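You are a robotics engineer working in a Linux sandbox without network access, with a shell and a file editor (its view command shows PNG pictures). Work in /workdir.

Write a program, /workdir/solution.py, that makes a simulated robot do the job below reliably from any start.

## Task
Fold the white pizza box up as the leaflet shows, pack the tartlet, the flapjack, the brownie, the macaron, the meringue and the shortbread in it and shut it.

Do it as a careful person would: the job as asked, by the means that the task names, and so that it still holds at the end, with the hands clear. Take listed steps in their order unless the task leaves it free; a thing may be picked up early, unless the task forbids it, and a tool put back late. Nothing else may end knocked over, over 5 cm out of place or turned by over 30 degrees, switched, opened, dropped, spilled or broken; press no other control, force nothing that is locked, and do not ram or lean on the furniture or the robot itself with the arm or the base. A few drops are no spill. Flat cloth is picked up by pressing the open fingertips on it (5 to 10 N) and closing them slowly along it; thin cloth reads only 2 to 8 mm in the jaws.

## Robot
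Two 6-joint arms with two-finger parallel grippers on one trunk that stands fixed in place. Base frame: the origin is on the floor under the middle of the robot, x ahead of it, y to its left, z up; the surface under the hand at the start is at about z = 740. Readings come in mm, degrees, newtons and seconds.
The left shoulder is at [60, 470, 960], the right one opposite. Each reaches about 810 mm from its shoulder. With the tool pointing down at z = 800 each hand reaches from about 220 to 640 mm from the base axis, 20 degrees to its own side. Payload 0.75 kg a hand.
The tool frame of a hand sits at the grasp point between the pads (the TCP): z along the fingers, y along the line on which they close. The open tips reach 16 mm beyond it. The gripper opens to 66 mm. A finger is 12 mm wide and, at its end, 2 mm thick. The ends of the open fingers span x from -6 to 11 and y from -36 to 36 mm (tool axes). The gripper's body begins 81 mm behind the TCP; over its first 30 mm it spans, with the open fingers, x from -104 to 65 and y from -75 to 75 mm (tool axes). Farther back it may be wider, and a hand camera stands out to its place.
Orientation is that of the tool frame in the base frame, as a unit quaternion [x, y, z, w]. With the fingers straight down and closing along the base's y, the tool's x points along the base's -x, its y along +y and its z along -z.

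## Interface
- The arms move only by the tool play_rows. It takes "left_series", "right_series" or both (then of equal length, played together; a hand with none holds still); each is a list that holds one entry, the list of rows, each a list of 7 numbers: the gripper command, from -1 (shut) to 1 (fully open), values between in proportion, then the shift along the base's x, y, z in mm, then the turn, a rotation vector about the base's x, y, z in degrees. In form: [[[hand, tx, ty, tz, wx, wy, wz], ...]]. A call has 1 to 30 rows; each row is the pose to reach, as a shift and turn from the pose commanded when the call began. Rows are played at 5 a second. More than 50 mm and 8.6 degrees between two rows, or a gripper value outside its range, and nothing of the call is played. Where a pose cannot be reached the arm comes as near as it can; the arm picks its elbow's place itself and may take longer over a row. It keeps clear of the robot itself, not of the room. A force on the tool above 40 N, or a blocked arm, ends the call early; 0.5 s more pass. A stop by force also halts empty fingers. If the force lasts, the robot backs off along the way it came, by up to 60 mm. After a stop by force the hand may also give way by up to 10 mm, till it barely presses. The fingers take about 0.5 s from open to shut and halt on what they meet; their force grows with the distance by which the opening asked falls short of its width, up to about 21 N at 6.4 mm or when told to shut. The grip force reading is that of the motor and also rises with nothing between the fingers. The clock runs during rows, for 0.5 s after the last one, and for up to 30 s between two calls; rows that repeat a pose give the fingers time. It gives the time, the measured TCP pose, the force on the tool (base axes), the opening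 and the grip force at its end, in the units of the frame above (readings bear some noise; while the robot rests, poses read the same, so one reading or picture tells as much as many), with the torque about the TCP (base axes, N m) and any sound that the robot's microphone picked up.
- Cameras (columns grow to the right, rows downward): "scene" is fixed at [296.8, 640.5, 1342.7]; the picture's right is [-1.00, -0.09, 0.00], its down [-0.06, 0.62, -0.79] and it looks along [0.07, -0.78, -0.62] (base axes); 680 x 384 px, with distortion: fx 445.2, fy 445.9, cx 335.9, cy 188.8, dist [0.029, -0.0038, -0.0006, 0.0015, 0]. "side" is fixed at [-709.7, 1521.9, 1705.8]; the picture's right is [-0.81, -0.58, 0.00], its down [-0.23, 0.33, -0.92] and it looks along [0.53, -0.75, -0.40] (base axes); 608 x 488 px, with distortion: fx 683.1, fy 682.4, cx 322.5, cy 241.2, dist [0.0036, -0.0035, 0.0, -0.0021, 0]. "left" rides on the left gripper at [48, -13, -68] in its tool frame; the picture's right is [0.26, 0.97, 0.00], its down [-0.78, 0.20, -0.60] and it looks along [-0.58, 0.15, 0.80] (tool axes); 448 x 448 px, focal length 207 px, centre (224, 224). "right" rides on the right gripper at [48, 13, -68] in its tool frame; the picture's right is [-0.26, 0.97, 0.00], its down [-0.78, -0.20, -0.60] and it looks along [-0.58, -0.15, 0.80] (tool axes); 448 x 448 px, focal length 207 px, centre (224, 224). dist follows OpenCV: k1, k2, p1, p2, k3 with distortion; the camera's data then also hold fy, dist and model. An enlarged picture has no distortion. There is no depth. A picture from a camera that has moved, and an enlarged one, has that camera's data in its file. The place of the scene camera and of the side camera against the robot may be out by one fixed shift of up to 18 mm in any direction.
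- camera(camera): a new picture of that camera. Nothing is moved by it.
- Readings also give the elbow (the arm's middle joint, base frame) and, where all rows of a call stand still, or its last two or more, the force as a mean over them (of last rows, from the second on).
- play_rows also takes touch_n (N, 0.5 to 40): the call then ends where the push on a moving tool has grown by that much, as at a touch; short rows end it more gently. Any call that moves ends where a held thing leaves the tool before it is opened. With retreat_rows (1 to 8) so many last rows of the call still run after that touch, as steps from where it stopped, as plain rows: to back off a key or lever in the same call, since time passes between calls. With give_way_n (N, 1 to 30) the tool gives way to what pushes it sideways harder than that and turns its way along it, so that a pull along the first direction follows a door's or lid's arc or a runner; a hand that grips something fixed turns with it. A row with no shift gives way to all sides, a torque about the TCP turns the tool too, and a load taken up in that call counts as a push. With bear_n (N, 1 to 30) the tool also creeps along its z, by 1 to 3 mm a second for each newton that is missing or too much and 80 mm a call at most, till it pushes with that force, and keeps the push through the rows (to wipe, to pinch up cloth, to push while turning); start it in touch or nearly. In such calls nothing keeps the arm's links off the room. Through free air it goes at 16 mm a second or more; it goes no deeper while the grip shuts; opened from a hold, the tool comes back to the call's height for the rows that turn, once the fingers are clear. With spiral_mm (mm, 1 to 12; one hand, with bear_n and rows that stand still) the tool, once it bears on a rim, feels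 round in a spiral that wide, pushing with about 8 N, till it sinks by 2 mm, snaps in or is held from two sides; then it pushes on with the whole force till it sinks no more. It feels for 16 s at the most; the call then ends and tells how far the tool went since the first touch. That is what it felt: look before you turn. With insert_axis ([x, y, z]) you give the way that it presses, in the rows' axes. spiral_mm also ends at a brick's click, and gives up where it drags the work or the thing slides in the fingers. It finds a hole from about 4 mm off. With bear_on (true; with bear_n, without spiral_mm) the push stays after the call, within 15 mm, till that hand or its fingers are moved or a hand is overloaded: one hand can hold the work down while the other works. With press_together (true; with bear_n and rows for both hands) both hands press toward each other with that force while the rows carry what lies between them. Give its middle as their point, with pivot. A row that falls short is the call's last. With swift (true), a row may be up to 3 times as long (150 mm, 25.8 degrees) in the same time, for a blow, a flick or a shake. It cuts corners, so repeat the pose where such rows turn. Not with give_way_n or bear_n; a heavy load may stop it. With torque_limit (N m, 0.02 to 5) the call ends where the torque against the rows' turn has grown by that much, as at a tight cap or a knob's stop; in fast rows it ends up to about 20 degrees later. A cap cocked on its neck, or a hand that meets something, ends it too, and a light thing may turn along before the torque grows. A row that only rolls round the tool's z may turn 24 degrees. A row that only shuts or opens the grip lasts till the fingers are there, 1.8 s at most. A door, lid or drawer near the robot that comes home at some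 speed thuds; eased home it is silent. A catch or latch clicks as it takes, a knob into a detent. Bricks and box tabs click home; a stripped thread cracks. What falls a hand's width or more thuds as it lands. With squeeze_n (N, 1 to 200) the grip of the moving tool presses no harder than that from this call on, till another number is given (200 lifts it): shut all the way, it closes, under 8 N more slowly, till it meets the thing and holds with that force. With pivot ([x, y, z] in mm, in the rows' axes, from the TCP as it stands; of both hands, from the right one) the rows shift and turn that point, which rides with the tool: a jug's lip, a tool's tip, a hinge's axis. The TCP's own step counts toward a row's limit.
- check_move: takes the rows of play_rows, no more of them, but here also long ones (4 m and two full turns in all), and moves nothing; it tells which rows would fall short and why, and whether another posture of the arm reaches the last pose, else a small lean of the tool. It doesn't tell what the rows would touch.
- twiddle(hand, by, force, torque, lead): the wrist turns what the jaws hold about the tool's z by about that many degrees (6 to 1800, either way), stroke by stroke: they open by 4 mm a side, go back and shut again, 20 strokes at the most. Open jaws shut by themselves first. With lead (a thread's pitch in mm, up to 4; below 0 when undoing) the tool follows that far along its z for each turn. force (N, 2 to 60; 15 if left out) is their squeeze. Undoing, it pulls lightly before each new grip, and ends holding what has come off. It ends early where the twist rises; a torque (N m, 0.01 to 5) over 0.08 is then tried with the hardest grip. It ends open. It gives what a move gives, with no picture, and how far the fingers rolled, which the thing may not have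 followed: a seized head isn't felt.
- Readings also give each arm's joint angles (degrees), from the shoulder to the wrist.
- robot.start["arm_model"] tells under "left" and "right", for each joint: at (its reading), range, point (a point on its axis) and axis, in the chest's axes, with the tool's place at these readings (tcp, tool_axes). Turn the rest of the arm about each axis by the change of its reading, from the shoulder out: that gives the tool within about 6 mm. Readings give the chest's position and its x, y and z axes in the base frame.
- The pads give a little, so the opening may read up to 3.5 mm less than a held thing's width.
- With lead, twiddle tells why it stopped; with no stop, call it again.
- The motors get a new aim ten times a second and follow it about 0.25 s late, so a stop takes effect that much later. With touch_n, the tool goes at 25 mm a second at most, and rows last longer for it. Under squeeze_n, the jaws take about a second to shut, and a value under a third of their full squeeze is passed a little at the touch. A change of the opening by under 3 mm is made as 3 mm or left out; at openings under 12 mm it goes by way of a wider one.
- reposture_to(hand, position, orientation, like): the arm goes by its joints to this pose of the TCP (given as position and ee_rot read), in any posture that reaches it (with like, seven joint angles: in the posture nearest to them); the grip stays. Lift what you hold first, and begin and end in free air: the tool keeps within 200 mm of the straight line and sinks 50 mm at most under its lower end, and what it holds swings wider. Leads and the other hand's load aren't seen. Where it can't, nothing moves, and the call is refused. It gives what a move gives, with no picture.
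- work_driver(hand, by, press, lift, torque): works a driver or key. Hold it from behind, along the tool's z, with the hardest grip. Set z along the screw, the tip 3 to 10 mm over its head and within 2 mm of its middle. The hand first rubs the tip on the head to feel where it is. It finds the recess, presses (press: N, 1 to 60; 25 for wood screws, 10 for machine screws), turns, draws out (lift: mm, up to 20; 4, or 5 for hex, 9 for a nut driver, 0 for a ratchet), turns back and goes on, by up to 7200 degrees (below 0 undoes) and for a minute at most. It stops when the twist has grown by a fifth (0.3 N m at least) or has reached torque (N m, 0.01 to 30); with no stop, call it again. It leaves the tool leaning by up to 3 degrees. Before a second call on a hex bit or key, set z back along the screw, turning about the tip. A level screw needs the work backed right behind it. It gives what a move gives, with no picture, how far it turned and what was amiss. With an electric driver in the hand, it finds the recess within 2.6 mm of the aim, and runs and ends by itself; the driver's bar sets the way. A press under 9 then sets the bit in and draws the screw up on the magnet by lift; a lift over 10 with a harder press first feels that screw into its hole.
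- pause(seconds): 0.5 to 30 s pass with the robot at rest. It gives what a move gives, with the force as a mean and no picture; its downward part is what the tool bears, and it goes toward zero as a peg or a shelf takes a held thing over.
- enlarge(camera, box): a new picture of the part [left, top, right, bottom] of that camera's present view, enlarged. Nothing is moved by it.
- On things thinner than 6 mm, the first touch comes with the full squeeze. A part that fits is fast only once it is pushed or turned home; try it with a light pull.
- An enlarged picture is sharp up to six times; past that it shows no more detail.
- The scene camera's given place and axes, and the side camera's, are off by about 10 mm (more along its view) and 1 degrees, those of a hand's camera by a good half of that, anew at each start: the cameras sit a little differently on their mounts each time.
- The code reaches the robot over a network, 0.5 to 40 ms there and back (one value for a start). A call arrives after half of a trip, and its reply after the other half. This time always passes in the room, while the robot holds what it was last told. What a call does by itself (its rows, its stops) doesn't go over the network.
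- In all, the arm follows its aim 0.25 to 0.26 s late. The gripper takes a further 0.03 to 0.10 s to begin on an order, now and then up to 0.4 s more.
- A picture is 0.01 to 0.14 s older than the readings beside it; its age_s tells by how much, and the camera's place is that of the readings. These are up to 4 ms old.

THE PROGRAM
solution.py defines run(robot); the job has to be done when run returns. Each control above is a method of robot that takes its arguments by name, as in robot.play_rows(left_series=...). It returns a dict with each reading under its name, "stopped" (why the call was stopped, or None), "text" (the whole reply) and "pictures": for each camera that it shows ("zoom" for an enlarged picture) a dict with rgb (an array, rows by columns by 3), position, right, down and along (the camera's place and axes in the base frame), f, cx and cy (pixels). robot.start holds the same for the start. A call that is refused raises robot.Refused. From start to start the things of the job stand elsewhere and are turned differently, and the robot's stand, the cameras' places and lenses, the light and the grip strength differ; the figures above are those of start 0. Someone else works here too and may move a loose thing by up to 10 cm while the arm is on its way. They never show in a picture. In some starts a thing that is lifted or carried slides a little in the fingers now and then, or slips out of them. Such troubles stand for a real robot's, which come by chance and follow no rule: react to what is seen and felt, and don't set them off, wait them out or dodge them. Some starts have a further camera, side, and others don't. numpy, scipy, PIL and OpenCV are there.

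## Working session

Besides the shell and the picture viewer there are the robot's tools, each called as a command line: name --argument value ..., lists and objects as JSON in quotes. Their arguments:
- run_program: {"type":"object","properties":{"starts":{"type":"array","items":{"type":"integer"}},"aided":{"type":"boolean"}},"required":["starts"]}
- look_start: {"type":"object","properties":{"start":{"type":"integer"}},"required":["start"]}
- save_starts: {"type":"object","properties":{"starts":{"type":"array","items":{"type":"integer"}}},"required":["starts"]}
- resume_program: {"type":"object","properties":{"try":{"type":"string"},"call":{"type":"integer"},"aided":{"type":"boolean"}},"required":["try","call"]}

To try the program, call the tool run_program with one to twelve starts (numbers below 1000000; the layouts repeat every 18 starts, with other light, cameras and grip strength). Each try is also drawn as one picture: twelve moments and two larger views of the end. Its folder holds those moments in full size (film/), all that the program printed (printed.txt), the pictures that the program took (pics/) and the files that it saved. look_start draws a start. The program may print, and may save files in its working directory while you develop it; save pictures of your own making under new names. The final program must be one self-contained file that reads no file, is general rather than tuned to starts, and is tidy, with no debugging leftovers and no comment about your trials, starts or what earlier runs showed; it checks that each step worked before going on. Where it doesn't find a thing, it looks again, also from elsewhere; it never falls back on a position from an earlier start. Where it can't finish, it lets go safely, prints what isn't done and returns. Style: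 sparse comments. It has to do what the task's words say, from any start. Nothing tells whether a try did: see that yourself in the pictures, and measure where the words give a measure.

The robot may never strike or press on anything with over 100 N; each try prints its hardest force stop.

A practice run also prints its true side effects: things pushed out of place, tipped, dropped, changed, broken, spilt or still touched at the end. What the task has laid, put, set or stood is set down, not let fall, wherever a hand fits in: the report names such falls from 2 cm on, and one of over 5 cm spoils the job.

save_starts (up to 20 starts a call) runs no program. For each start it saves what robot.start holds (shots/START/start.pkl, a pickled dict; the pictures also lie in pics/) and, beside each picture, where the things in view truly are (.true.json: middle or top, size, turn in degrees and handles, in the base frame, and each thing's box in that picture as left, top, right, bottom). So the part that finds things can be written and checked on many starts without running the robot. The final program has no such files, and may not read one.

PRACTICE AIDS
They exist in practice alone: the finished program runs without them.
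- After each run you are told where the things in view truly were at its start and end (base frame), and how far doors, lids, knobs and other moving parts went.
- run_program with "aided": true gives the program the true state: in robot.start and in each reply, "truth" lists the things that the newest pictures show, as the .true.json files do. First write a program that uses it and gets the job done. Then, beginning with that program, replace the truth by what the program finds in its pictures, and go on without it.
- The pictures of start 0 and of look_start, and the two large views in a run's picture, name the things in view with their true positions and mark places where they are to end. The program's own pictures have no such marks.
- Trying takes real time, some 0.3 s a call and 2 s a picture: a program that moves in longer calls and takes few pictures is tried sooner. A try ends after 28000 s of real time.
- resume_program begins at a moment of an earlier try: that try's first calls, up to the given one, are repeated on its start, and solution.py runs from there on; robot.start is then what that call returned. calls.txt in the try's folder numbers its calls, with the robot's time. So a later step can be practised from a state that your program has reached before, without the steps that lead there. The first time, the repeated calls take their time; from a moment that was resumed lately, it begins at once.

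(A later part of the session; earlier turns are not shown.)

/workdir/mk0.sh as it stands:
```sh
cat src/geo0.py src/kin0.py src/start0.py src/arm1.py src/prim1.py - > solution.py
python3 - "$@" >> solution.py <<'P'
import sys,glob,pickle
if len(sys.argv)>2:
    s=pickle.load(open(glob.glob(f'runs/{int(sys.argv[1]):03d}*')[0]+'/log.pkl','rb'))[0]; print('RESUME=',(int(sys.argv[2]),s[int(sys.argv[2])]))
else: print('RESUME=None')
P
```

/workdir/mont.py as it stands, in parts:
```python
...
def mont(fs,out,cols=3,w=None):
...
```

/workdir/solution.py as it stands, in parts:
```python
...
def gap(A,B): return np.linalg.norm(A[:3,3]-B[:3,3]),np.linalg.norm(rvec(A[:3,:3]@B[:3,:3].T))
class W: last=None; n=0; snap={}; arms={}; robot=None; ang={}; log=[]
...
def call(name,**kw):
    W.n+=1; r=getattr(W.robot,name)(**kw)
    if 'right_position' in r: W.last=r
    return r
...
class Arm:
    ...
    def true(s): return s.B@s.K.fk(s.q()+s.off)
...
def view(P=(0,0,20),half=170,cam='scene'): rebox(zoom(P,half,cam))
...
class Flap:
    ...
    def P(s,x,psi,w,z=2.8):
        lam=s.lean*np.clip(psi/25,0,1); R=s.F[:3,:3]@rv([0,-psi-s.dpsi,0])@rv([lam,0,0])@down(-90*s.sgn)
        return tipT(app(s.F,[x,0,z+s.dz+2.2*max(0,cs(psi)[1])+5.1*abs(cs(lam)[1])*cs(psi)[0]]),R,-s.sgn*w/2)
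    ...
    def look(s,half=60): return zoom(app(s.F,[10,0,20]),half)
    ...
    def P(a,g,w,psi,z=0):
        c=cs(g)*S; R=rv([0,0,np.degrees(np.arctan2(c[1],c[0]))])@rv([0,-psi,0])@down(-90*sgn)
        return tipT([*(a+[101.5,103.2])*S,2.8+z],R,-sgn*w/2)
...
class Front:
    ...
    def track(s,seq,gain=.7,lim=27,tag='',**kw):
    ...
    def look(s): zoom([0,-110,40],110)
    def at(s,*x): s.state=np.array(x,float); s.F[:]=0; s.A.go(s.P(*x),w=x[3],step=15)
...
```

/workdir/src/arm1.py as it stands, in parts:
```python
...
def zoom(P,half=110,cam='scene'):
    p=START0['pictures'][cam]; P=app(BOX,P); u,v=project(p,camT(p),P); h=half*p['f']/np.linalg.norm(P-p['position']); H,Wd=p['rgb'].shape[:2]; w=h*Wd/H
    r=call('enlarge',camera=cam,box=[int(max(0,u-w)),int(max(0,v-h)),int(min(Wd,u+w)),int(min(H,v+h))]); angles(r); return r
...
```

```bash
cd /workdir; python3 -c "import pickle;print(sorted(pickle.load(open('runs/052_start0/log.pkl','rb'))[0])[-5:])"; tail -5 runs/052_start0/calls.txt; tail -30 runs/052_start0/printed.txt; tail -30 solution.py; ls runs/052_start0/pics | tail -5
```

```text
[331, 333, 335, 337, 339]
336 538.9 s enlarge
337 539.9 s play_rows
338 539.9 s enlarge
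339 540.7 s play_rows
340 540.8 s enlarge
    box [ 366.4 -144.6] -177.5 5
roll 131.80788186237976
#305 r pin [ 3 23  3] e [ 2.8  3.4 -1.1] 0.5 F [ 3  4 28] w 58.2 0.0 
   [-110    1   27   60] tip [  17 -112   -1] ff [ 0 -7] F [ 0 -3 10] w 59.8
   [-96   1  27  60] tip [ 14 -99   1] ff [ 4 -7] F [  4 -11   9] w 60.8
   [-94   1  27  60] tip [ 14 -99   1] ff [ 8 -5] F [  5 -18  10] w 62.1
   [-86  33  27  60] tip [ 14 -86  37] ff [9 0] F [  2 -13   2] w 61.8
    {'inner wall': 18.1, 'wall top': 25.2, 'front wall': 1.7}
   [-110    8   27   60] tip [  14 -110   10] ff [0 0] F [0 1 2] w 60.2
    {'inner wall': 5.1, 'wall top': 13.2, 'front wall': 0.9}
   [-110    1   27   60] tip [  16 -112    1] ff [ 0 -7] F [ 4 -7 14] w 60.2
   [-96   1  27  60] tip [ 14 -97   1] ff [ 4 -7] F [ 2 -5  5] w 60.2
   [-94   1  27  60] tip [ 20 -86   2] ff [ 8 -5] F [ 0 -3  0] w 60.2
   [-66   6  27  60] tip [ 17 -61   8] ff [ 6 -2] F [ 3 -6  1] w 60.5
    {'wall top': 24.9, 'inner wall': 11.6, 'front wall': 9.2}
   [-18  44  27  60] tip [ 14 -12  50] ff [5 3] F [ 2 -7 -1] w 60.8
    {'inner wall': 6.7, 'wall top': 16.6, 'front wall': 75.1, 'right front ear': 86.1, 'right side': 79.8, 'left front ear': 84.9}
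   [-90  40  27  60] tip [ 16 -90  39] ff [0 0] F [-2  4 -2] w 60.2
    {'wall top': 15.0, 'left side': 75.1, 'front wall': 34.5}
   [-15  76  30   0] tip [ 15 -13  73] ff [3 0] F [ 3 -4  0] w 0.0
   [12 80 30 14] tip [15 14 81] ff [3 0] F [ 2 -5  1] w 13.8
    {'inner wall': 9.4, 'wall top': 21.1, 'front wall': 88.7, 'right front ear': 90.6, 'right side': 78.5, 'left front ear': 92.1}
   [24 74 30 30] tip [15 28 77] ff [ 1 -1] F [ 2 -4  2] w 30.4
    {'inner wall': 14.1, 'wall top': 29.9, 'front wall': 91.8, 'right front ear': 97.7, 'left front ear': 98.8}
   [34 63 30 42] tip [15 38 68] ff [ 0 -2] F [ 2 -2  7] w 42.2
    {'inner wall': 18.4, 'wall top': 43.4, 'front wall': 93.0, 'right front ear': 104.5, 'left front ear': 104.2, 'left side': 78.2}
   [38 50 30 48] tip [15 42 58] ff [-3 -5] F [ 2 -4 13] w 47.0
    {'wall top': 51.4, 'inner wall': 27.4, 'front wall': 92.4, 'right front ear': 105.4, 'left front ear': 105.6, 'right side': 81.4, 'left side': 81.3}
   [39 44 28 48] tip [15 33 34] ff [-4 -9] F [ 2 -1  5] w 46.4
    {'wall top': 63.8, 'front wall': 86.5, 'inner wall': 62.8, 'right front ear': 89.2, 'left front ear': 89.2, 'right side': 86.0, 'left side': 86.0}
        s.A.play(Ts,ws,press=s.F+1e-6,at=-s.side*s.sgn,**kw); t=s.tip(); e=np.array([s.x,*now[:2]])-t
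        print('  ',now.astype(int),'tip',t.round().astype(int),'ff',s.F[1:].round().astype(int),'F',(BOX[:3,:3].T@s.A.force()).round().astype(int),'w',s.A.width())
        s.F[1:]+=gain*e[1:]; s.F*=min(1,lim/(np.linalg.norm(s.F)+1e-9))
        if W.last['stopped']: raise Stopped
    def look(s): zoom([0,-110,40],110)
    def at(s,*x): s.state=np.array(x,float); s.F[:]=0; s.A.go(s.P(*x),w=x[3],step=15)
    def lift(s):
        A=s.A; s.side=-1; t=(27,60); A.fly(s.P(-110,70,*t),w=60); s.at(-110,8,*t); A.settle()
        s.F[:]=0,0,-7; s.track([(-110,1,*t)]*2,0); s.dz+=s.tip()[2]-1
        for k in range(4):
            s.F[:]=0,4,-7; s.track([(-105,1,*t),(-96,1,*t),(-96,1,*t)],0)
            s.F[:]=0,8,-5; s.track([(-94,1,*t)]*2,0)
            if s.tip()[1]>-94: break
            s.F[:]=0,9,0; s.track([(y,z,*t) for y,z in ((-99,3),(-99,6),(-98.5,10),(-98,14),(-97,18),(-95,22),(-92,26),(-88,30),(-86-k,33))],0); s.look()
            call('pause',seconds=3); s.F[:]=0; s.track([(-100,20,*t),(-110,8,*t)],0); s.look()
            s.F[:]=0,0,-7; s.track([(-110,1,*t)]*2,0)
        s.F[:]=0,6,-2; s.track([(-80,2,*t),(-66,6,*t)],0); s.look()
        s.F[:]=0,5,3; s.track([(-56,16,*t),(-46,28,*t),(-30,40,*t),(-18,44,*t)],0); s.look()
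        s.F[:]=0; s.track([(-50,40,*t),(-90,40,*t)],0); s.at(-125,70,*t); s.side=1; s.look()
    def over(s):
        s.at(-115,70,30,0); s.at(-108,20,30,0)
        s.F[:]=0,3,0; s.track([(-75,35,30,0),(-55,52,30,0),(-35,64,30,0),(-15,76,30,0)],0)
        s.track([(0,80,30,0),(12,80,30,14)]); s.look()
        for p in [(24,74,30,30),(34,63,30,42),(38,50,30,48),(39,44,28,48)]:
            s.track([p],.5); s.look()
def main(R,L):
    drag(R,(0,0),(365,-145),-180,14); view()
    pin(R,(0,20))
    f=Front(L,15); f.lift(); f.over()
RESUME= (294, b'\x80\x04\x95s\x11\x00\x00\x00\x00\x00\x00(\x8c\x16numpy._core.multiarray\x94\x8c\x0c_reconstruct\x94\x93\x94\x8c\x05numpy\x94\x8c\x07ndarray\x94\x93\x94K\x00\x85\x94C\x01b\x94\x87\x94R\x94(K\x01K\x04K\x04\x86\x94h\x03\x8c\x05dtype\x94\x93\x94\x8c\x02f8\x94\x89\x88\x87\x94R\x94(K\x03\x8c\x01<\x94NNNJ\xff\xff\xff\xffJ\xff\xff\xff\xffK\x00t\x94b\x89C\x80\xc4I\x83\x13!\xff\xef\xbfK\xed0\xd1G\xdc\x8d?\x00\x00\x00\x00\x00\x00\x00\x00\xd8\x16\x83\xf78:y@K\xed0\xd1G\xdc\x8d\xbf\xc4I\x83\x13!\xff\xef\xbf\x00\x00\x00\x00\x00\x00\x00\x80\\\xd4kA\xfa,g\xc0\x00\x00\x00\x00\x00\x00\x00\x80\x00\x00\x00\x00\x00\x00\x00\x00\x00\x00\x00\x00\x00\x00\xf0?\x00\x00\x00\x00\x00 \x87@\x00\x00\x00\x00\x00\x00\x00\x00\x00\x00\x00\x00\x00\x00\x00\x00\x00\x00\x00\x00\x00\x00\x00\x00\x00\x00\x00\x00\x00\x00\xf0?\x94t\x94b}\x94(\x8c\x0fright front ear\x94G@R333333\x8c\nright side\x94G@U\xac\xcc\xcc\xcc\xcc\xcd\x8c\nfront wall\x94G?\xb9\x99\x99\x99\x99\x99\x9a\x8c\x08wall top\x94G?\xc9\x99\x99\x99\x99\x99\x9a\x8c\ninner wall\x94G\x80\x00\x00\x00\x00\x00\x00\x00\x8c\x0eright back ear\x94G@QS33333\x8c\x0eleft front ear\x94G@P\xf333333\x8c\tback wall\x94G\x00\x00\x00\x00\x00\x00\x00\x00\x8c\tleft side\x94G@T\x99\x99\x99\x99\x99\x9a\x8c\rleft back ear\x94G@Q\x0c\xcc\xcc\xcc\xcc\xcd\x8c\rleft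 lid wing\x94G?\xe0\x00\x00\x00\x00\x00\x00\x8c\x0eright lid wing\x94G?\xc9\x99\x99\x99\x99\x99\x9a\x8c\x03lid\x94G\x80\x00\x00\x00\x00\x00\x00\x00u}\x94(\x8c\x05right\x94}\x94(\x8c\x01n\x94\x8c\x05right\x94\x8c\x03off\x94h\x02h\x05K\x00\x85\x94h\x07\x87\x94R\x94(K\x01K\x06\x85\x94h\x0c\x8c\x02f8\x94\x89\x88\x87\x94R\x94(K\x03h\x10NNNJ\xff\xff\xff\xffJ\xff\xff\xff\xffK\x00t\x94b\x89C0\n\xd7\xa3p=\n\xef?)\\\x8f\xc2\xf5(\xcc\xbf)\\\x8f\xc2\xf5(\xdc?\xcd\xcc\xcc\xcc\xcc\xcc\x0e\xc0=\n\xd7\xa3p=\x06\xc0{\x14\xaeG\xe1z\xf8?\x94t\x94b\x8c\x01B\x94h\x02h\x05K\x00\x85\x94h\x07\x87\x94R\x94(K\x01K\x04K\x04\x86\x94h.\x89C\x80\x85 \x07\x0f\xe0\xff\xef?#X)c\xe0^\\\xbf\xf5:\xae\xbf\x11wu\xbf\x10\xc3\x92er\x0e\x07\xc0\xffF\xb4|\xdd\xd1\\?\x85 \x07\x0f\xe0\xff\xef?c\xfc7\xa8|mu?\x00`\xa9i9_\xd7?c\xfc7\xa8|mu?\xf5:\xae\xbf\x11wu\xbf\x89:s\x81\xc6\xff\xef?\x000Y\xa1\x9d\x00\x11\xc0\x00\x00\x00\x00\x00\x00\x00\x00\x00\x00\x00\x00\x00\x00\x00\x00\x00\x00\x00\x00\x00\x00\x00\x00\x00\x00\x00\x00\x00\x00\xf0?\x94t\x94b\x8c\x01w\x94G@O\x1a\xf1\xe0\x11\x90_\x8c\x04trim\x94h\x02h\x05K\x00\x85\x94h\x07\x87\x94R\x94(K\x01K\x02K\x06\x86\x94h.\x89C`\x84\xe1\nE0I\xb5\xbf\xa6\x93\n(o\xdd\xca\xbf\x9c\xad1fX\x8b\xcb\xbf\xd6\xfc\xea\x89\xca_\xbf?R!\xa4\xd7\xa8\x99\xab\xbf\x81c\xec\\\x13\x02\xb6?\xcb\xc0#b\xbf1\xc5?\xa9z\xe1WeW\xbb\xbf\xc8y\xc9\xffl\xde\xb8\xbf`L\xd8%\xfe\xecs\xbf\x02\xeb[e\xb4\x8f\xbf?\xb7^#\xd7\xd6v\xc4?\x94t\x94b\x8c\x01z\x94h\x02h\x05K\x00\x85\x94h\x07\x87\x94R\x94(K\x01K\x06\x85\x94h\x0f\x89C0\xferV\xe5\xf0\xff\xef\xbf\x00\x00\x00\x00\x00\x00\xf0\xbf\x03\x82\xff\xff\xff\xff\xef\xbf\xa7\xb1\x10^\xb5\xff\xef?\x00\x00\x00\x00\x00\x00\xf0?\x00\x00\x00\x00\x00\x00\xf0\xbf\x94t\x94b\x8c\x03cmd\x94h\x02h\x05K\x00\x85\x94h\x07\x87\x94R\x94(K\x01K\x04K\x04\x86\x94h\x0f\x89C\x80d\xe6\xaf\xe4\x02\xe7\xef\xbfx\x89j\xcf7\xc7\xb3\xbf\x13I\xe7LR\xac\x86\xbfD\xf9\x7fCk0~@\x12\xe1\xb2\n\x02\x95\xb3\xbf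;\x8f\xc8r&\xda\xef?\xe8@0C\xf6\xb6\xad\xbf\xae\xc1\x1fy\xef~r\xc0U\xccU\xd4P\xc0\x8f?\xbcO\x1c\xdd\xc20\xad\xbf^\x07\x0bn\xb0\xf1\xef\xbf\x8eF\xc01\xa6\xae\x8a@\x00\x00\x00\x00\x00\x00\x00\x00\x00\x00\x00\x00\x00\x00\x00\x00\x00\x00\x00\x00\x00\x00\x00\x00\x00\x00\x00\x00\x00\x00\xf0?\x94t\x94b\x8c\x02qp\x94h\x02h\x05K\x00\x85\x94h\x07\x87\x94R\x94(K\x01K\x06\x85\x94h\x0f\x89C0\xdbY\xe6\x98l\xf17@q~\xfd\xf6\xc0Q?@\xc8g%\x8f\xd5eV@\xc9&\xbeya\xc3\t\xc0\x91\xdb\xdb \xd4\x13P@\xb6K^\xe8\x9d\xde4@\x94t\x94b\x8c\x02qc\x94h\x02h\x05K\x00\x85\x94h\x07\x87\x94R\x94(K\x01K\x06\x85\x94h\x0f\x89C0k\xa8_\xf3Y\x957@\xb8\xa7\xf7\xf9\x93;=@\x98\xa1\x0c\xf0\xce\x1eV@\x02|\r\xf7|\xbc\x08\xc0\xdb\xa5\xf2\xab-\x12P@Wfu\x11\x06\x844@\x94t\x94b\x8c\x04goal\x94h\x02h\x05K\x00\x85\x94h\x07\x87\x94R\x94(K\x01K\x04K\x04\x86\x94h\x0f\x89C\x80\xd8\x1c\x83M\x0e\xd2\xef\xbf\xf91\x02\x0c|\xdf\xba\xbf\xf0\xbc&Q\x8ee\x8a?\xb5G\x81\xfa7\xa6}@\x8e\xe6\x1a\xf6%\x13\xbb\xbfKj\xa4\x1eV\x95\xef?$\xb5\xf0,\t\x06\xbf\xbfkb\xff`\xd2Jr\xc0\xd3bOL\xd42\x7f\xbc\xd3bOL\xd42\xbf\xbf\x8b>\xa2%\xf0\xc2\xef\xbf\x15\x9e\xc4\xa9\xc5\x03\x8a@\x00\x00\x00\x00\x00\x00\x00\x00\x00\x00\x00\x00\x00\x00\x00\x00\x00\x00\x00\x00\x00\x00\x00\x00\x00\x00\x00\x00\x00\x00\xf0?\x94t\x94b\x8c\x06loaded\x94\x89\x8c\x06synced\x94\x88u\x8c\x04left\x94}\x94(h%\x8c\x04left\x94h\'h\x02h\x05K\x00\x85\x94h\x07\x87\x94R\x94(K\x01K\x06\x85\x94h.\x89C0\x9a\x99\x99\x99\x99\x99\xc9?\xe1z\x14\xaeG\xe1\xf6?H\xe1z\x14\xaeG\xd1\xbf{\x14\xaeG\xe1z\xc4\xbf\x1f\x85\xebQ\xb8\x1e\x01\xc0\\\x8f\xc2\xf5(\\\x05@\x94t\x94bh2h\x02h\x05K\x00\x85\x94h\x07\x87\x94R\x94(K\x01K\x04K\x04\x86\x94h.\x89C\x80\xcb\xf0\n\x98\xc0\xfe\xef?\xfb\x83\xb8\xb4\xcb\xf0\xff>\xdd\x05\xa3\xca\x08\xdf\x91\xbf|\xb7\xd5\x8bVL%@\xfb\x83\xb8\xb4\xcb\xf0\xff>\x1d\x1eH9\xf3\xff\xef?.\xd6\x04\x11\x0e\x98l?\x00V:\xff:\x99\x0f\xc0\xdd\x05\xa3\xca\x08\xdf\x91?.\xd6\x04\x11\x0e\x98l\xbf\xe8\x0eS\xd1\xb3\xfe\xef?\x00\xdc\x1dc\x87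 \xff?\x00\x00\x00\x00\x00\x00\x00\x00\x00\x00\x00\x00\x00\x00\x00\x00\x00\x00\x00\x00\x00\x00\x00\x00\x00\x00\x00\x00\x00\x00\xf0?\x94t\x94bh9G@Py\x99\x99\x99\x99\x9ah:h\x02h\x05K\x00\x85\x94h\x07\x87\x94R\x94(K\x01K\x02K\x06\x86\x94h.\x89C`\x00\x00\x00\x00\x00\x00\x00\x00\x9e\x88\xad\xefB\xa2\xce\xbf\x00\x00\x00\x00\x00\x00\x00\x00\x00\x00\x00\x00\x00\x00\x00\x00\x00\x00\x00\x00\x00\x00\x00\x00v\x80\x81\xe5\x18X\xb9\xbfd\xad\xac\xe9\x06\xd5\xbf\xbf\x00\x00\x00\x00\x00\x00\x00\x00;c\xa0`\x04O\xb7?<\xf9\x90\x85\xdf\xdc\xb3?\x9e\xf6\x8b\x0e\x12\x86\xc4\xbf\x00\x00\x00\x00\x00\x00\x00\x00\x94t\x94bhAh\x02h\x05K\x00\x85\x94h\x07\x87\x94R\x94(K\x01K\x06\x85\x94h.\x89C0\x00\x00\x00\x00\x00\x00\xf0?\x00\x00\x00\x00\x00\x00\xf0\xbf\x00\x00\x00\x00\x00\x00\xf0?\x93o\x1a\xf3\xff\xff\xef?\x00\x00\x00\x00\x00\x00\xf0?\x00\x00\x00\x00\x00\x00\xf0\xbf\x94t\x94bhHh\x02h\x05K\x00\x85\x94h\x07\x87\x94R\x94(K\x01K\x04K\x04\x86\x94h.\x89C\x80\xd4\x0c;\x13Q\xf4\xdc\xbf\x97\x90p\xd8\x04\x87\xec?\x1e\'\xafA(\xbd\x98\xbf43 \xb6L\xfcY@}\x9e%\xc8\x8e\x88\xec?\xef\xd7\xa0XI\xf8\xdc?\xa3\x06\xc0\xc0\xb96v?\x08\x86\x04\x85\xc4\xd5f@\xf2R\x18$"&\x90?\xb8\xb1\x91\x03\xe6\x8b\x93\xbf4\t:\x0c}\xfd\xef\xbf8*5\xd9\x80\x87\x90@\x00\x00\x00\x00\x00\x00\x00\x00\x00\x00\x00\x00\x00\x00\x00\x00\x00\x00\x00\x00\x00\x00\x00\x00\x00\x00\x00\x00\x00\x00\xf0?\x94t\x94bhOh\x02h\x05K\x00\x85\x94h\x07\x87\x94R\x94(K\x01K\x06\x85\x94h.\x89C0\x19\x1dM\x97\xb7\x08T@\xe9\xa1\xd4\x117K\'\xc0UC\x05\x9eJ\tZ@R\xa2&\\<*\xf2?=\x8c\xfc^\xb08V@<\xd4\xba\x07\x9e\x911@\x94t\x94bhVh\x02h\x05K\x00\x85\x94h\x07\x87\x94R\x94(K\x01K\x06\x85\x94h.\x89C0\x8aZWn[\x19T@\xbf*-}\xfc2)\xc0\x9fz\x99\xfdu\nZ@\xc6OM7\xd9O\xf5?\x8c\xe0y\xbe\xe7@V@(&s&#=1@\x94t\x94bh]h\x02h\x05K\x00\x85\x94h\x07\x87\x94R\x94(K\x01K\x04K\x04\x86\x94h.\x89C\x80\xf0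]\x1f\xcc\xff\xff\xdf\xbfX\x15R\xf7z\xb6\xeb?@\xb1\x9d{\xfa\xc6\x8f>\x00\x00\x00\x00\x00\x00Y@\xca\xddQ\xf7z\xb6\xeb?E@\x1f\xcc\xff\xff\xdf?o\x14\x81\x8d\xf5\x11\xbe\xbe\x00\x00\x00\x00\x00@e@\xb2*[\x85\x10\x07\xbc\xbe;.{\x13\xaf0\xa7\xbe\x84\xc6\xff\xff\xff\xff\xef\xbf\x00\x00\x00\x00\x00h\x90@\x00\x00\x00\x00\x00\x00\x00\x00\x00\x00\x00\x00\x00\x00\x00\x00\x00\x00\x00\x00\x00\x00\x00\x00\x00\x00\x00\x00\x00\x00\xf0?\x94t\x94bhd\x89he\x88uu}\x94(\x8c\x07stopped\x94N\x8c\x04text\x94X\x17\x03\x00\x00time: 487.9\nleft_position: [104.4, 183.3, 1052.7]\nleft_ee_rot: [0.522, 0.853, 0.005, -0.016]\nleft_ft_force: [-0.5, -0.1, 0.0]\nleft_torque: [0.02, -0.01, 0.02]\nleft_width: 65.9\nleft_finger_force: 0.1\nleft_joint angles: [80.5, -11.9, 0.0, 104.5, 1.0, 89.2, 17.4]\nleft_elbow: [59.2, 473.0, 1265.9]\nright_position: [472.6, -298.2, 832.9]\nright_ee_rot: [-0.041, 0.998, -0.039, -0.029]\nright_ft_force: [-0.4, -0.5, -2.1]\nright_torque: [0.02, -0.02, -0.04]\nright_width: 62.4\nright_finger_force: 0.1\nright_joint angles: [23.9, 31.2, 0.0, 89.8, -3.3, 63.9, 20.7]\nright_elbow: [248.0, -386.2, 1186.2]\nright joints allow a turn about the tool\'s z of: [150.0, -190.0]\nchest position: [-0.0, 0.1, 960.0]\nchest axes: [[1.0, 0.0, 0.0], [0.0, 1.0, 0.0], [0.0, 0.0, 1.0]]\nstops so far: 1, the hardest at 40 N\x94\x8c\x04time\x94G@~~fffff\x8c\rleft_position\x94]\x94(G@Z\x19\x99\x99\x99\x99\x9aG@f\xe9\x99\x99\x99\x99\x9aG@\x90r\xcc\xcc\xcc\xcc\xcde\x8c\x0bleft_ee_rot\x94]\x94(G?\xe0\xb49X\x10bNG?\xebK\xc6\xa7\xef\x9d\xb2G?tz\xe1G\xae\x14{G\xbf\x90bM\xd2\xf1\xa9\xfce\x8c\rleft_ft_force\x94]\x94(G\xbf\xe0\x00\x00\x00\x00\x00\x00G\xbf\xb9\x99\x99\x99\x99\x99\x9aG\x00\x00\x00\x00\x00\x00\x00\x00e\x8c\x0bleft_torque\x94]\x94(G?\x94z\xe1G\xae\x14{G\xbf\x84z\xe1G\xae\x14{G?\x94z\xe1G\xae\x14{e\x8c\nleft_width\x94G@Py\x99\x99\x99\x99\x9a\x8c\x11left_finger_force\x94G?\xb9\x99\x99\x99\x99\x99\x9a\x8c\x11left_joint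 angles\x94]\x94(G@T \x00\x00\x00\x00\x00G\xc0\'\xcc\xcc\xcc\xcc\xcc\xcdG\x00\x00\x00\x00\x00\x00\x00\x00G@Z \x00\x00\x00\x00\x00G?\xf0\x00\x00\x00\x00\x00\x00G@VL\xcc\xcc\xcc\xcc\xcdG@1ffffffe\x8c\nleft_elbow\x94]\x94(G@M\x99\x99\x99\x99\x99\x9aG@}\x90\x00\x00\x00\x00\x00G@\x93\xc7\x99\x99\x99\x99\x9ae\x8c\x0eright_position\x94]\x94(G@}\x89\x99\x99\x99\x99\x9aG\xc0r\xa333333G@\x8a\x0733333e\x8c\x0cright_ee_rot\x94]\x94(G\xbf\xa4\xfd\xf3\xb6E\xa1\xcbG?\xef\xef\x9d\xb2-\x0eVG\xbf\xa3\xf7\xce\xd9\x16\x87+G\xbf\x9d\xb2-\x0eV\x04\x19e\x8c\x0eright_ft_force\x94]\x94(G\xbf\xd9\x99\x99\x99\x99\x99\x9aG\xbf\xe0\x00\x00\x00\x00\x00\x00G\xc0\x00\xcc\xcc\xcc\xcc\xcc\xcde\x8c\x0cright_torque\x94]\x94(G?\x94z\xe1G\xae\x14{G\xbf\x94z\xe1G\xae\x14{G\xbf\xa4z\xe1G\xae\x14{e\x8c\x0bright_width\x94G@O333333\x8c\x12right_finger_force\x94G?\xb9\x99\x99\x99\x99\x99\x9a\x8c\x12right_joint angles\x94]\x94(G@7\xe6fffffG@?333333G\x00\x00\x00\x00\x00\x00\x00\x00G@Vs33333G\xc0\nffffffG@O\xf333333G@4\xb333333e\x8c\x0bright_elbow\x94]\x94(G@o\x00\x00\x00\x00\x00\x00G\xc0x#33333G@\x92\x88\xcc\xcc\xcc\xcc\xcde\x8c/right joints allow a turn about the tool\'s z of\x94]\x94(G@b\xc0\x00\x00\x00\x00\x00G\xc0g\xc0\x00\x00\x00\x00\x00e\x8c\x0echest position\x94]\x94(G\x80\x00\x00\x00\x00\x00\x00\x00G?\xb9\x99\x99\x99\x99\x99\x9aG@\x8e\x00\x00\x00\x00\x00\x00e\x8c\nchest axes\x94]\x94(]\x94(G?\xf0\x00\x00\x00\x00\x00\x00G\x00\x00\x00\x00\x00\x00\x00\x00G\x00\x00\x00\x00\x00\x00\x00\x00e]\x94(G\x00\x00\x00\x00\x00\x00\x00\x00G?\xf0\x00\x00\x00\x00\x00\x00G\x00\x00\x00\x00\x00\x00\x00\x00e]\x94(G\x00\x00\x00\x00\x00\x00\x00\x00G\x00\x00\x00\x00\x00\x00\x00\x00G?\xf0\x00\x00\x00\x00\x00\x00ee\x8c\x0cstops so far\x94\x8c\x161, the hardest at 40 N\x94ut\x94.')
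384_zoom.png
386_zoom.json
386_zoom.png
388_zoom.json
388_zoom.png
```

```bash
cd /workdir; cat mont.py; python3 -c "
from mont import mont;import glob
f=sorted(glob.glob('runs/052_start0/pics/*zoom.png'))[-4:]
mont(f,'v/m.png',2,680)"
```

```text
import sys,glob
from PIL import Image, ImageDraw
def mont(fs,out,cols=3,w=None):
    ims=[Image.open(f).convert('RGB') for f in fs]
    if w: ims=[i.resize((w,int(i.height*w/i.width)),Image.LANCZOS) for i in ims]
    W=max(i.width for i in ims);H=max(i.height for i in ims)
    cols=min(cols,len(ims))
    M=Image.new('RGB',(W*cols,H*((len(ims)+cols-1)//cols)))
    for k,(i,f) in enumerate(zip(ims,fs)):
        ImageDraw.Draw(i).text((3,3),f.split('/')[-1][:-4],fill=(0,255,0)); M.paste(i,((k%cols)*W,(k//cols)*H))
    M.save(out)
if __name__=='__main__':
    run=sorted(glob.glob('runs/*'))[-1] if sys.argv[1]=='-' else glob.glob(f'runs/{int(sys.argv[1]):03d}*')[0]
    fs=[]
    for pat in sys.argv[2].split(','): fs+=[f for f in sorted(glob.glob(f'{run}/pics/{pat}.png')) if '/000_' not in f]
    print(run,len(fs))
    mont(sorted(fs),'v/m.png',int(sys.argv[3]) if len(sys.argv)>3 else 3,int(sys.argv[4]) if len(sys.argv)>4 else None)
```

View /workdir/v/m.png

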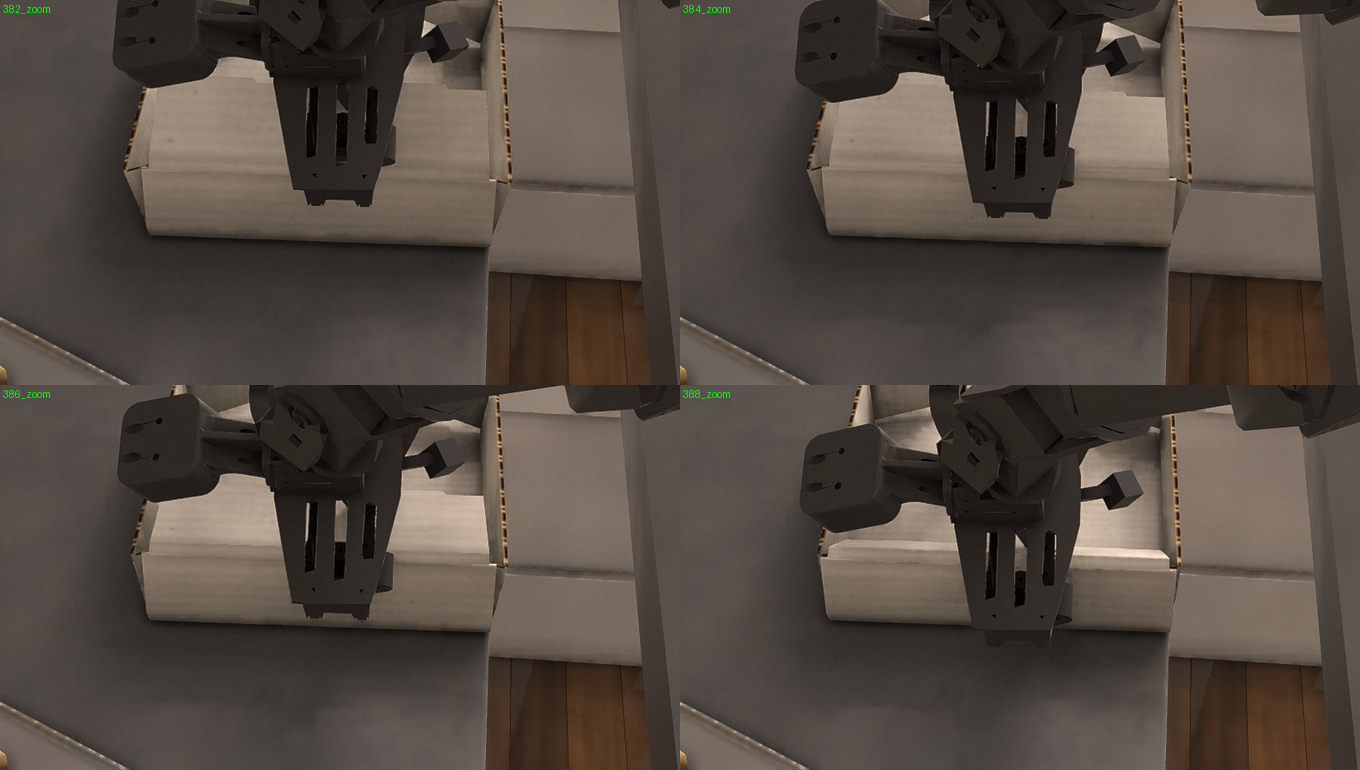

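```bash
cd /workdir; sh mk0.sh 52 339 <<'E'
def main(R,L):
    f=Front(L,15); f.state=np.array([39,44,28,48.]); f.F[:]=0,-2,-3; f.dz=-2
    f.sgn=1 if abs(gap(f.P(39,44,28,48),L.true())[1])<90 else -1
    for p in [(34,34,26,46),(32,28,20,42),(28,22,14,36),(24,16,8,30),(20,12,2,24),(14,10,0,18)]:
        f.track([p],.5); f.look()
    view()
E
grep -v RESUME= solution.py | tail -3
```

```text
    for p in [(34,34,26,46),(32,28,20,42),(28,22,14,36),(24,16,8,30),(20,12,2,24),(14,10,0,18)]:
        f.track([p],.5); f.look()
    view()
```

resume_program --try "052_start0" --call 339 --aided true

```text
start 0: the program ran to its end; ended at 547 s after 13 calls; force stops 0; side effects: tb box is still touched; tb box inner is still touched; picture: runs/053_start0/film.png
truly, at the start (base frame, mm): white pizza box middle [452.0, -228.0, 741.0], turned -175.0 degrees; tartlet middle [434.0, 248.0, 753.0], turned -114.0 degrees; white pizza box inside top [452.0, -230.0, 743.0], turned -175.0 degrees; flapjack middle [395.0, 176.0, 753.0], turned -30.0 degrees; brownie middle [510.0, 208.0, 754.0], turned -123.0 degrees; macaron middle [471.0, 135.0, 754.0], turned -111.0 degrees; meringue middle [586.0, 167.0, 754.0], turned -25.0 degrees; shortbread middle [547.0, 95.0, 752.0], turned -32.0 degrees; white pizza box right front ear middle [315.0, -108.0, 741.0], turned to -0.0 degrees (shut 90.0, open 0.0); white pizza box right side middle [327.0, -240.0, 741.0], turned to 0.0 degrees (shut 90.0, open 0.0); white pizza box front wall middle [440.0, -98.0, 741.0], turned to -0.0 degrees (shut 90.0, open 0.0); small baking tray middle [490.0, 171.0, 744.0], turned -118.0 degrees; white pizza box wall top middle [437.0, -70.0, 741.0], turned to 0.0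 degrees (shut 90.0, open 0.0); white pizza box inner wall middle [435.0, -44.0, 741.0], turned to 0.0 degrees (shut 90.0, open 0.0); white pizza box right back ear middle [339.0, -369.0, 741.0], turned to 0.0 degrees (shut 90.0, open 0.0); white pizza box left front ear middle [564.0, -84.0, 741.0], turned to -0.0 degrees (shut 90.0, open 0.0)
truly, at the end (base frame, mm): white pizza box middle [367.0, -144.0, 741.0], turned -178.0 degrees; tartlet middle [434.0, 248.0, 753.0], turned -114.0 degrees; white pizza box inside top [367.0, -146.0, 743.0], turned -178.0 degrees; flapjack middle [395.0, 176.0, 753.0], turned -30.0 degrees; brownie middle [510.0, 208.0, 754.0], turned -123.0 degrees; macaron middle [471.0, 135.0, 754.0], turned -111.0 degrees; meringue middle [586.0, 167.0, 754.0], turned -25.0 degrees; shortbread middle [547.0, 95.0, 752.0], turned -32.0 degrees; white pizza box front wall middle [362.0, -38.0, 766.0], turned to 89.2 degrees (shut 90.0, open 0.0); white pizza box inner wall middle [362.0, -47.0, 769.0], turned to 103.3 degrees (shut 90.0, open 0.0); white pizza box wall top middle [362.0, -41.0, 791.0], turned to 68.2 degrees (shut 90.0, open 0.0); white pizza box right front ear middle [289.0, -44.0, 767.0], turned to 89.7 degrees (shut 90.0, open 0.0); white pizza box left front ear middle [435.0, -38.0, 767.0], turned to 89.7 degrees (shut 90.0, open 0.0); white pizza box right side middle [264.0, -149.0, 766.0], turned to 87.8 degrees (shut 90.0, open 0.0); white pizza box back wall middle [372.0, -275.0, 741.0], turned to 0.1 degrees (shut 90.0, open 0.0); white pizza box left side middle [469.0, -140.0, 766.0], turned to 87.8 degrees (shut 90.0, open 0.0)
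truly, parts that move: white pizza box right front ear turns from 90 (shut) to 0 (open) degrees: -0 at the start, -0 to 105.4 on the way, 89.7 at the end; white pizza box right side turns from 90 (shut) to 0 (open) degrees: 0 at the start, 0 to 87.8 on the way, 87.8 at the end; white pizza box front wall turns from 90 (shut) to 0 (open) degrees: -0 at the start, -0 to 93 on the way, 89.2 at the end; white pizza box wall top turns from 90 (shut) to 0 (open) degrees: 0 at the start, 0 to 68.2 on the way, 68.2 at the end; white pizza box inner wall turns from 90 (shut) to 0 (open) degrees: 0 at the start, 0 to 103.3 on the way, 103.3 at the end; white pizza box right back ear turns from 90 (shut) to 0 (open) degrees: 0 at the start, 0 to 69.3 on the way, 69.2 at the end; white pizza box left front ear turns from 90 (shut) to 0 (open) degrees: -0 at the start, -0 to 105.6 on the way, 89.7 at the end; white pizza box left back ear turns from 90 (shut) to 0 (open) degrees: 68.2 at the start, 68.1 to 68.2 on the way, 68.1 at the end
   [34 34 26 46] tip [15 34 33] ff [-2 -3] F [ 2 -2  6] w 47.4
    {'wall top': 64.6, 'front wall': 86.5, 'inner wall': 61.8, 'right front ear': 89.2, 'left front ear': 89.2, 'right side': 86.1, 'left side': 86.1}
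   [32 28 20 42] tip [14 33 29] ff [-2 -3] F [ 2 -2  6] w 42.2
    {'wall top': 64.9, 'front wall': 86.9, 'inner wall': 67.9, 'right side': 86.4, 'left side': 86.3}
   [28 22 14 36] tip [14 30 23] ff [-2 -3] F [ 2 -1  6] w 36.8
    {'inner wall': 78.0, 'front wall': 87.5, 'wall top': 65.1, 'right side': 86.7, 'left side': 86.7}
   [24 16  8 30] tip [14 24 16] ff [-3 -4] F [ 2 -1  4] w 30.7
    {'front wall': 88.2, 'inner wall': 89.6, 'wall top': 65.6, 'right side': 87.1, 'left side': 87.1}
   [20 12  2 24] tip [14 19 10] ff [-3 -3] F [ 2 -2  4] w 24.3
    {'inner wall': 97.3, 'front wall': 88.7, 'wall top': 66.9, 'right side': 87.5, 'left side': 87.5}
   [14 10  0 18] tip [14 14  8] ff [-3 -3] F [ 2 -1  3] w 19.2
    {'front wall': 89.2, 'inner wall': 103.1, 'wall top': 68.1, 'right side': 87.8, 'left side': 87.8}
    {}
    box [ 366.6 -144.4] -177.5 5
```

```bash
cd /workdir; python3 -c "import pickle;print(sorted(pickle.load(open('runs/053_start0/log.pkl','rb'))[0])[-3:])"; sh mk0.sh 53 352 <<'E'
def main(R,L):
    f=Front(L,15); f.state=np.array([14,10,0,18.]); f.F[:]=0,-3,-3; f.dz=-2
    f.sgn=1 if abs(gap(f.P(*f.state),L.true())[1])<90 else -1
    for p in [(12,10,0,14),(10,10,0,11),(9,10,0,6),(9,10,0,0)]:
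        f.track([p,p],.3); f.look(); print(W.last['text'][-300:] if 0 else '')
    call('pause',seconds=3); f.look()
    f.F[:]=0
    f.track([(14,10,0,20),(22,10,0,36)],0); f.look()
    f.at(22,90,0,36); f.look()
    view()
E
grep -v RESUME= solution.py | tail -1
```

```text
[348, 350, 352]
    view()
```

resume_program --try "053_start0" --call 352 --aided true

```text
start 0: the program ran to its end; ended at 558 s after 15 calls; force stops 0; side effects: tb box is still touched; picture: runs/054_start0/film.png
truly, at the start (base frame, mm): white pizza box middle [452.0, -228.0, 741.0], turned -175.0 degrees; tartlet middle [434.0, 248.0, 753.0], turned -114.0 degrees; white pizza box inside top [452.0, -230.0, 743.0], turned -175.0 degrees; flapjack middle [395.0, 176.0, 753.0], turned -30.0 degrees; brownie middle [510.0, 208.0, 754.0], turned -123.0 degrees; macaron middle [471.0, 135.0, 754.0], turned -111.0 degrees; meringue middle [586.0, 167.0, 754.0], turned -25.0 degrees; shortbread middle [547.0, 95.0, 752.0], turned -32.0 degrees; white pizza box right front ear middle [315.0, -108.0, 741.0], turned to -0.0 degrees (shut 90.0, open 0.0); white pizza box right side middle [327.0, -240.0, 741.0], turned to 0.0 degrees (shut 90.0, open 0.0); white pizza box front wall middle [440.0, -98.0, 741.0], turned to -0.0 degrees (shut 90.0, open 0.0); small baking tray middle [490.0, 171.0, 744.0], turned -118.0 degrees; white pizza box wall top middle [437.0, -70.0, 741.0], turned to 0.0 degrees (shut 90.0, open 0.0); white pizza box inner wall middle [435.0, -44.0, 741.0], turned to 0.0 degrees (shut 90.0, open 0.0); white pizza box right back ear middle [339.0, -369.0, 741.0], turned to 0.0 degrees (shut 90.0, open 0.0); white pizza box left front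 ear middle [564.0, -84.0, 741.0], turned to -0.0 degrees (shut 90.0, open 0.0)
truly, at the end (base frame, mm): white pizza box middle [367.0, -144.0, 741.0], turned -178.0 degrees; tartlet middle [434.0, 248.0, 753.0], turned -114.0 degrees; white pizza box inside top [367.0, -146.0, 743.0], turned -178.0 degrees; flapjack middle [395.0, 176.0, 753.0], turned -30.0 degrees; brownie middle [510.0, 208.0, 754.0], turned -123.0 degrees; macaron middle [471.0, 135.0, 754.0], turned -111.0 degrees; meringue middle [586.0, 167.0, 754.0], turned -25.0 degrees; shortbread middle [547.0, 95.0, 752.0], turned -32.0 degrees; white pizza box inner wall middle [362.0, -28.0, 795.0], turned to 64.6 degrees (shut 90.0, open 0.0); white pizza box wall top middle [361.0, -7.0, 782.0], turned to 39.6 degrees (shut 90.0, open 0.0); white pizza box front wall middle [361.0, -22.0, 760.0], turned to 50.1 degrees (shut 90.0, open 0.0); white pizza box right front ear middle [289.0, -42.0, 766.0], turned to 85.7 degrees (shut 90.0, open 0.0); white pizza box right side middle [265.0, -149.0, 766.0], turned to 88.2 degrees (shut 90.0, open 0.0); white pizza box back wall middle [372.0, -275.0, 741.0], turned to 0.1 degrees (shut 90.0, open 0.0); white pizza box right back ear middle [295.0, -260.0, 766.0], turned to 69.2 degrees (shut 90.0, open 0.0); white pizza box left side middle [471.0, -140.0, 766.0], turned to 84.4 degrees (shut 90.0, open 0.0)
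truly, parts that move: white pizza box right front ear turns from 90 (shut) to 0 (open) degrees: -0 at the start, -0 to 85.7 on the way, 85.7 at the end; white pizza box right side turns from 90 (shut) to 0 (open) degrees: 0 at the start, 0 to 88.3 on the way, 88.2 at the end; white pizza box front wall turns from 90 (shut) to 0 (open) degrees: -0 at the start, -0 to 90.4 on the way, 50.1 at the end; white pizza box wall top turns from 90 (shut) to 0 (open) degrees: 0 at the start, 0 to 69.6 on the way, 39.6 at the end; white pizza box inner wall turns from 90 (shut) to 0 (open) degrees: 0 at the start, 0 to 110.7 on the way, 64.6 at the end; white pizza box right back ear turns from 90 (shut) to 0 (open) degrees: 0 at the start, 0 to 69.2 on the way, 69.2 at the end; white pizza box left front ear turns from 90 (shut) to 0 (open) degrees: -0 at the start, -0 to -0 on the way, -0 at the end; white pizza box back wall turns from 90 (shut) to 0 (open) degrees: 0.1 at the start, 0.1 to 0.1 on the way, 0.1 at the end
   [12 10  0 14] tip [14 11  7] ff [-3 -3] F [1 1 1] w 15.0
    {'front wall': 89.6, 'inner wall': 106.5, 'wall top': 68.7, 'right side': 88.1, 'left side': 88.1}

   [10 10  0 11] tip [14  9  7] ff [-3 -2] F [-1  4  0] w 11.8
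    {'front wall': 89.8, 'inner wall': 108.9, 'wall top': 68.9}

   [ 9 10  0  6] tip [15  7  7] ff [-3 -1] F [ 4 -5  2] w 8.6
    {'front wall': 90.0, 'inner wall': 110.5, 'wall top': 69.6}

   [ 9 10  0  0] tip [15  8  7] ff [-2 -1] F [ 2 -2  9] w 8.6
    {'front wall': 90.2}

    {'front wall': 90.4, 'inner wall': 110.7, 'wall top': 69.3}
   [22 10  0 36] tip [16 23 10] ff [0 0] F [-3  8 -2] w 36.8
    {'front wall': 88.2, 'inner wall': 99.7, 'wall top': 59.5}
    {'inner wall': 64.6, 'wall top': 39.6, 'front wall': 50.1, 'right front ear': 85.7, 'left side': 84.4}
    {}
    box [ 366.6 -144.4] -177.5 5
```

```bash
cd /workdir; sh mk0.sh 53 352 <<'E'
def main(R,L):
    f=Front(L,15); f.state=np.array([14,10,0,18.]); f.F[:]=0,-2,0; f.dz=-2
    f.sgn=1 if abs(gap(f.P(*f.state),L.true())[1])<90 else -1
    for p in [(14,28,0,18),(10,28,0,11),(7,28,0,0)]:
        f.track([p,p],.3); f.look()
    for z,F in ((26,10),(22,15),(16,20),(10,22)):
        f.F[:]=0,0,-F; f.track([(6,z,0,0)]*2,0); f.look(); print([l for l in W.last['text'].split('\n') if ':' not in l or 'sound' in l])
    view()
E
grep -v RESUME= solution.py | tail -1
```

```text
    view()
```

resume_program --try "053_start0" --call 352 --aided true

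```text
start 0: the program ran to its end; ended at 556 s after 15 calls; force stops 0; side effects: tb box is still touched; tb box front is still touched; tb box inner is still touched; picture: runs/055_start0/film.png
truly, at the start (base frame, mm): white pizza box middle [452.0, -228.0, 741.0], turned -175.0 degrees; tartlet middle [434.0, 248.0, 753.0], turned -114.0 degrees; white pizza box inside top [452.0, -230.0, 743.0], turned -175.0 degrees; flapjack middle [395.0, 176.0, 753.0], turned -30.0 degrees; brownie middle [510.0, 208.0, 754.0], turned -123.0 degrees; macaron middle [471.0, 135.0, 754.0], turned -111.0 degrees; meringue middle [586.0, 167.0, 754.0], turned -25.0 degrees; shortbread middle [547.0, 95.0, 752.0], turned -32.0 degrees; white pizza box right front ear middle [315.0, -108.0, 741.0], turned to -0.0 degrees (shut 90.0, open 0.0); white pizza box right side middle [327.0, -240.0, 741.0], turned to 0.0 degrees (shut 90.0, open 0.0); white pizza box front wall middle [440.0, -98.0, 741.0], turned to -0.0 degrees (shut 90.0, open 0.0); small baking tray middle [490.0, 171.0, 744.0], turned -118.0 degrees; white pizza box wall top middle [437.0, -70.0, 741.0], turned to 0.0 degrees (shut 90.0, open 0.0); white pizza box inner wall middle [435.0, -44.0, 741.0], turned to 0.0 degrees (shut 90.0, open 0.0); white pizza box right back ear middle [339.0, -369.0, 741.0], turned to 0.0 degrees (shut 90.0, open 0.0); white pizza box left front ear middle [564.0, -84.0, 741.0], turned to -0.0 degrees (shut 90.0, open 0.0)
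truly, at the end (base frame, mm): white pizza box middle [367.0, -144.0, 741.0], turned -178.0 degrees; tartlet middle [434.0, 248.0, 753.0], turned -114.0 degrees; white pizza box inside top [367.0, -146.0, 743.0], turned -178.0 degrees; flapjack middle [395.0, 176.0, 753.0], turned -30.0 degrees; brownie middle [510.0, 208.0, 754.0], turned -123.0 degrees; macaron middle [471.0, 135.0, 754.0], turned -111.0 degrees; meringue middle [586.0, 167.0, 754.0], turned -25.0 degrees; shortbread middle [547.0, 95.0, 752.0], turned -32.0 degrees; white pizza box inner wall middle [362.0, -44.0, 769.0], turned to 115.6 degrees (shut 90.0, open 0.0); white pizza box front wall middle [362.0, -38.0, 766.0], turned to 90.3 degrees (shut 90.0, open 0.0); white pizza box wall top middle [362.0, -41.0, 791.0], turned to 64.1 degrees (shut 90.0, open 0.0); white pizza box right side middle [265.0, -149.0, 766.0], turned to 88.1 degrees (shut 90.0, open 0.0); white pizza box back wall middle [372.0, -275.0, 741.0], turned to 0.1 degrees (shut 90.0, open 0.0); white pizza box left side middle [469.0, -140.0, 766.0], turned to 88.1 degrees (shut 90.0, open 0.0); white pizza box right back ear middle [295.0, -260.0, 766.0], turned to 69.2 degrees (shut 90.0, open 0.0); white pizza box left back ear middle [449.0, -254.0, 766.0], turned to 68.0 degrees (shut 90.0, open 0.0)
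truly, parts that move: white pizza box right front ear turns from 90 (shut) to 0 (open) degrees: -0 at the start, -0 to -0 on the way, -0 at the end; white pizza box right side turns from 90 (shut) to 0 (open) degrees: 0 at the start, 0 to 88.1 on the way, 88.1 at the end; white pizza box front wall turns from 90 (shut) to 0 (open) degrees: -0 at the start, -0 to 90.5 on the way, 90.3 at the end; white pizza box wall top turns from 90 (shut) to 0 (open) degrees: 0 at the start, 0 to 68.2 on the way, 64.1 at the end; white pizza box inner wall turns from 90 (shut) to 0 (open) degrees: 0 at the start, 0 to 116.6 on the way, 115.6 at the end; white pizza box right back ear turns from 90 (shut) to 0 (open) degrees: 0 at the start, 0 to 69.2 on the way, 69.2 at the end; white pizza box left front ear turns from 90 (shut) to 0 (open) degrees: -0 at the start, -0 to -0 on the way, -0 at the end; white pizza box back wall turns from 90 (shut) to 0 (open) degrees: 0.1 at the start, 0.1 to 0.1 on the way, 0.1 at the end
   [14 28  0 18] tip [15 15 28] ff [-2  0] F [-2  5 -4] w 17.0
    {'wall top': 60.0, 'inner wall': 100.8, 'front wall': 88.5}
   [10 28  0 11] tip [15 11 28] ff [-2  0] F [-4  8  0] w 12.5
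    {'wall top': 61.1, 'inner wall': 109.1, 'front wall': 89.4}
   [ 7 28  0  0] tip [15  8 28] ff [-3  0] F [ 5 -8  4] w 8.6
    {'wall top': 63.0, 'inner wall': 116.6, 'front wall': 90.4, 'right side': 88.1, 'left side': 88.1}
   [ 6 26  0  0] tip [15  8 28] ff [  0 -10] F [-1  1 13] w 8.6
    {}
[]
   [ 6 22  0  0] tip [15  8 24] ff [  0 -15] F [ 2 -5 18] w 8.3
    {}
[]
   [ 6 16  0  0] tip [14  8 21] ff [  0 -20] F [ 1 -2 24] w 8.3
    {}
[]
   [ 6 10  0  0] tip [14  8 12] ff [  0 -22] F [ 2 -5 23] w 8.3
    {'inner wall': 115.7, 'front wall': 90.3, 'wall top': 64.1}
[]
    {}
    box [ 366.6 -144.4] -177.5 5
```

```bash
cd /workdir; sh mk0.sh 52 339 <<'E'
def main(R,L):
    f=Front(L,15); f.state=np.array([39,44,28,48.]); f.F[:]=0,-2,-3; f.dz=-2
    f.sgn=1 if abs(gap(f.P(39,44,28,48),L.true())[1])<90 else -1
    f.F[:]=0,0,-3
    for p in [(30,42,20,44),(20,49,12,36),(14,52,5,26)]:
        f.track([p],0); f.look()
    for p,F in [((14,49,5,26),(0,-12)),((14,46,5,26),(-2,-20)),((13,43,5,24),(-5,-25)),((12,40,5,20),(-8,-25)),((12,36,5,18),(-8,-22))]:
        f.F[1:]=F; f.track([p,p],0); f.look()
    f.F[:]=0,-3,-4
    for p in [(24,16,5,30),(18,12,2,22),(13,10,0,16),(9,10,0,6),(9,10,0,0)]:
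        f.track([p],.3); f.look()
    view()
E
grep -v RESUME= solution.py | tail -1
```

```text
    view()
```

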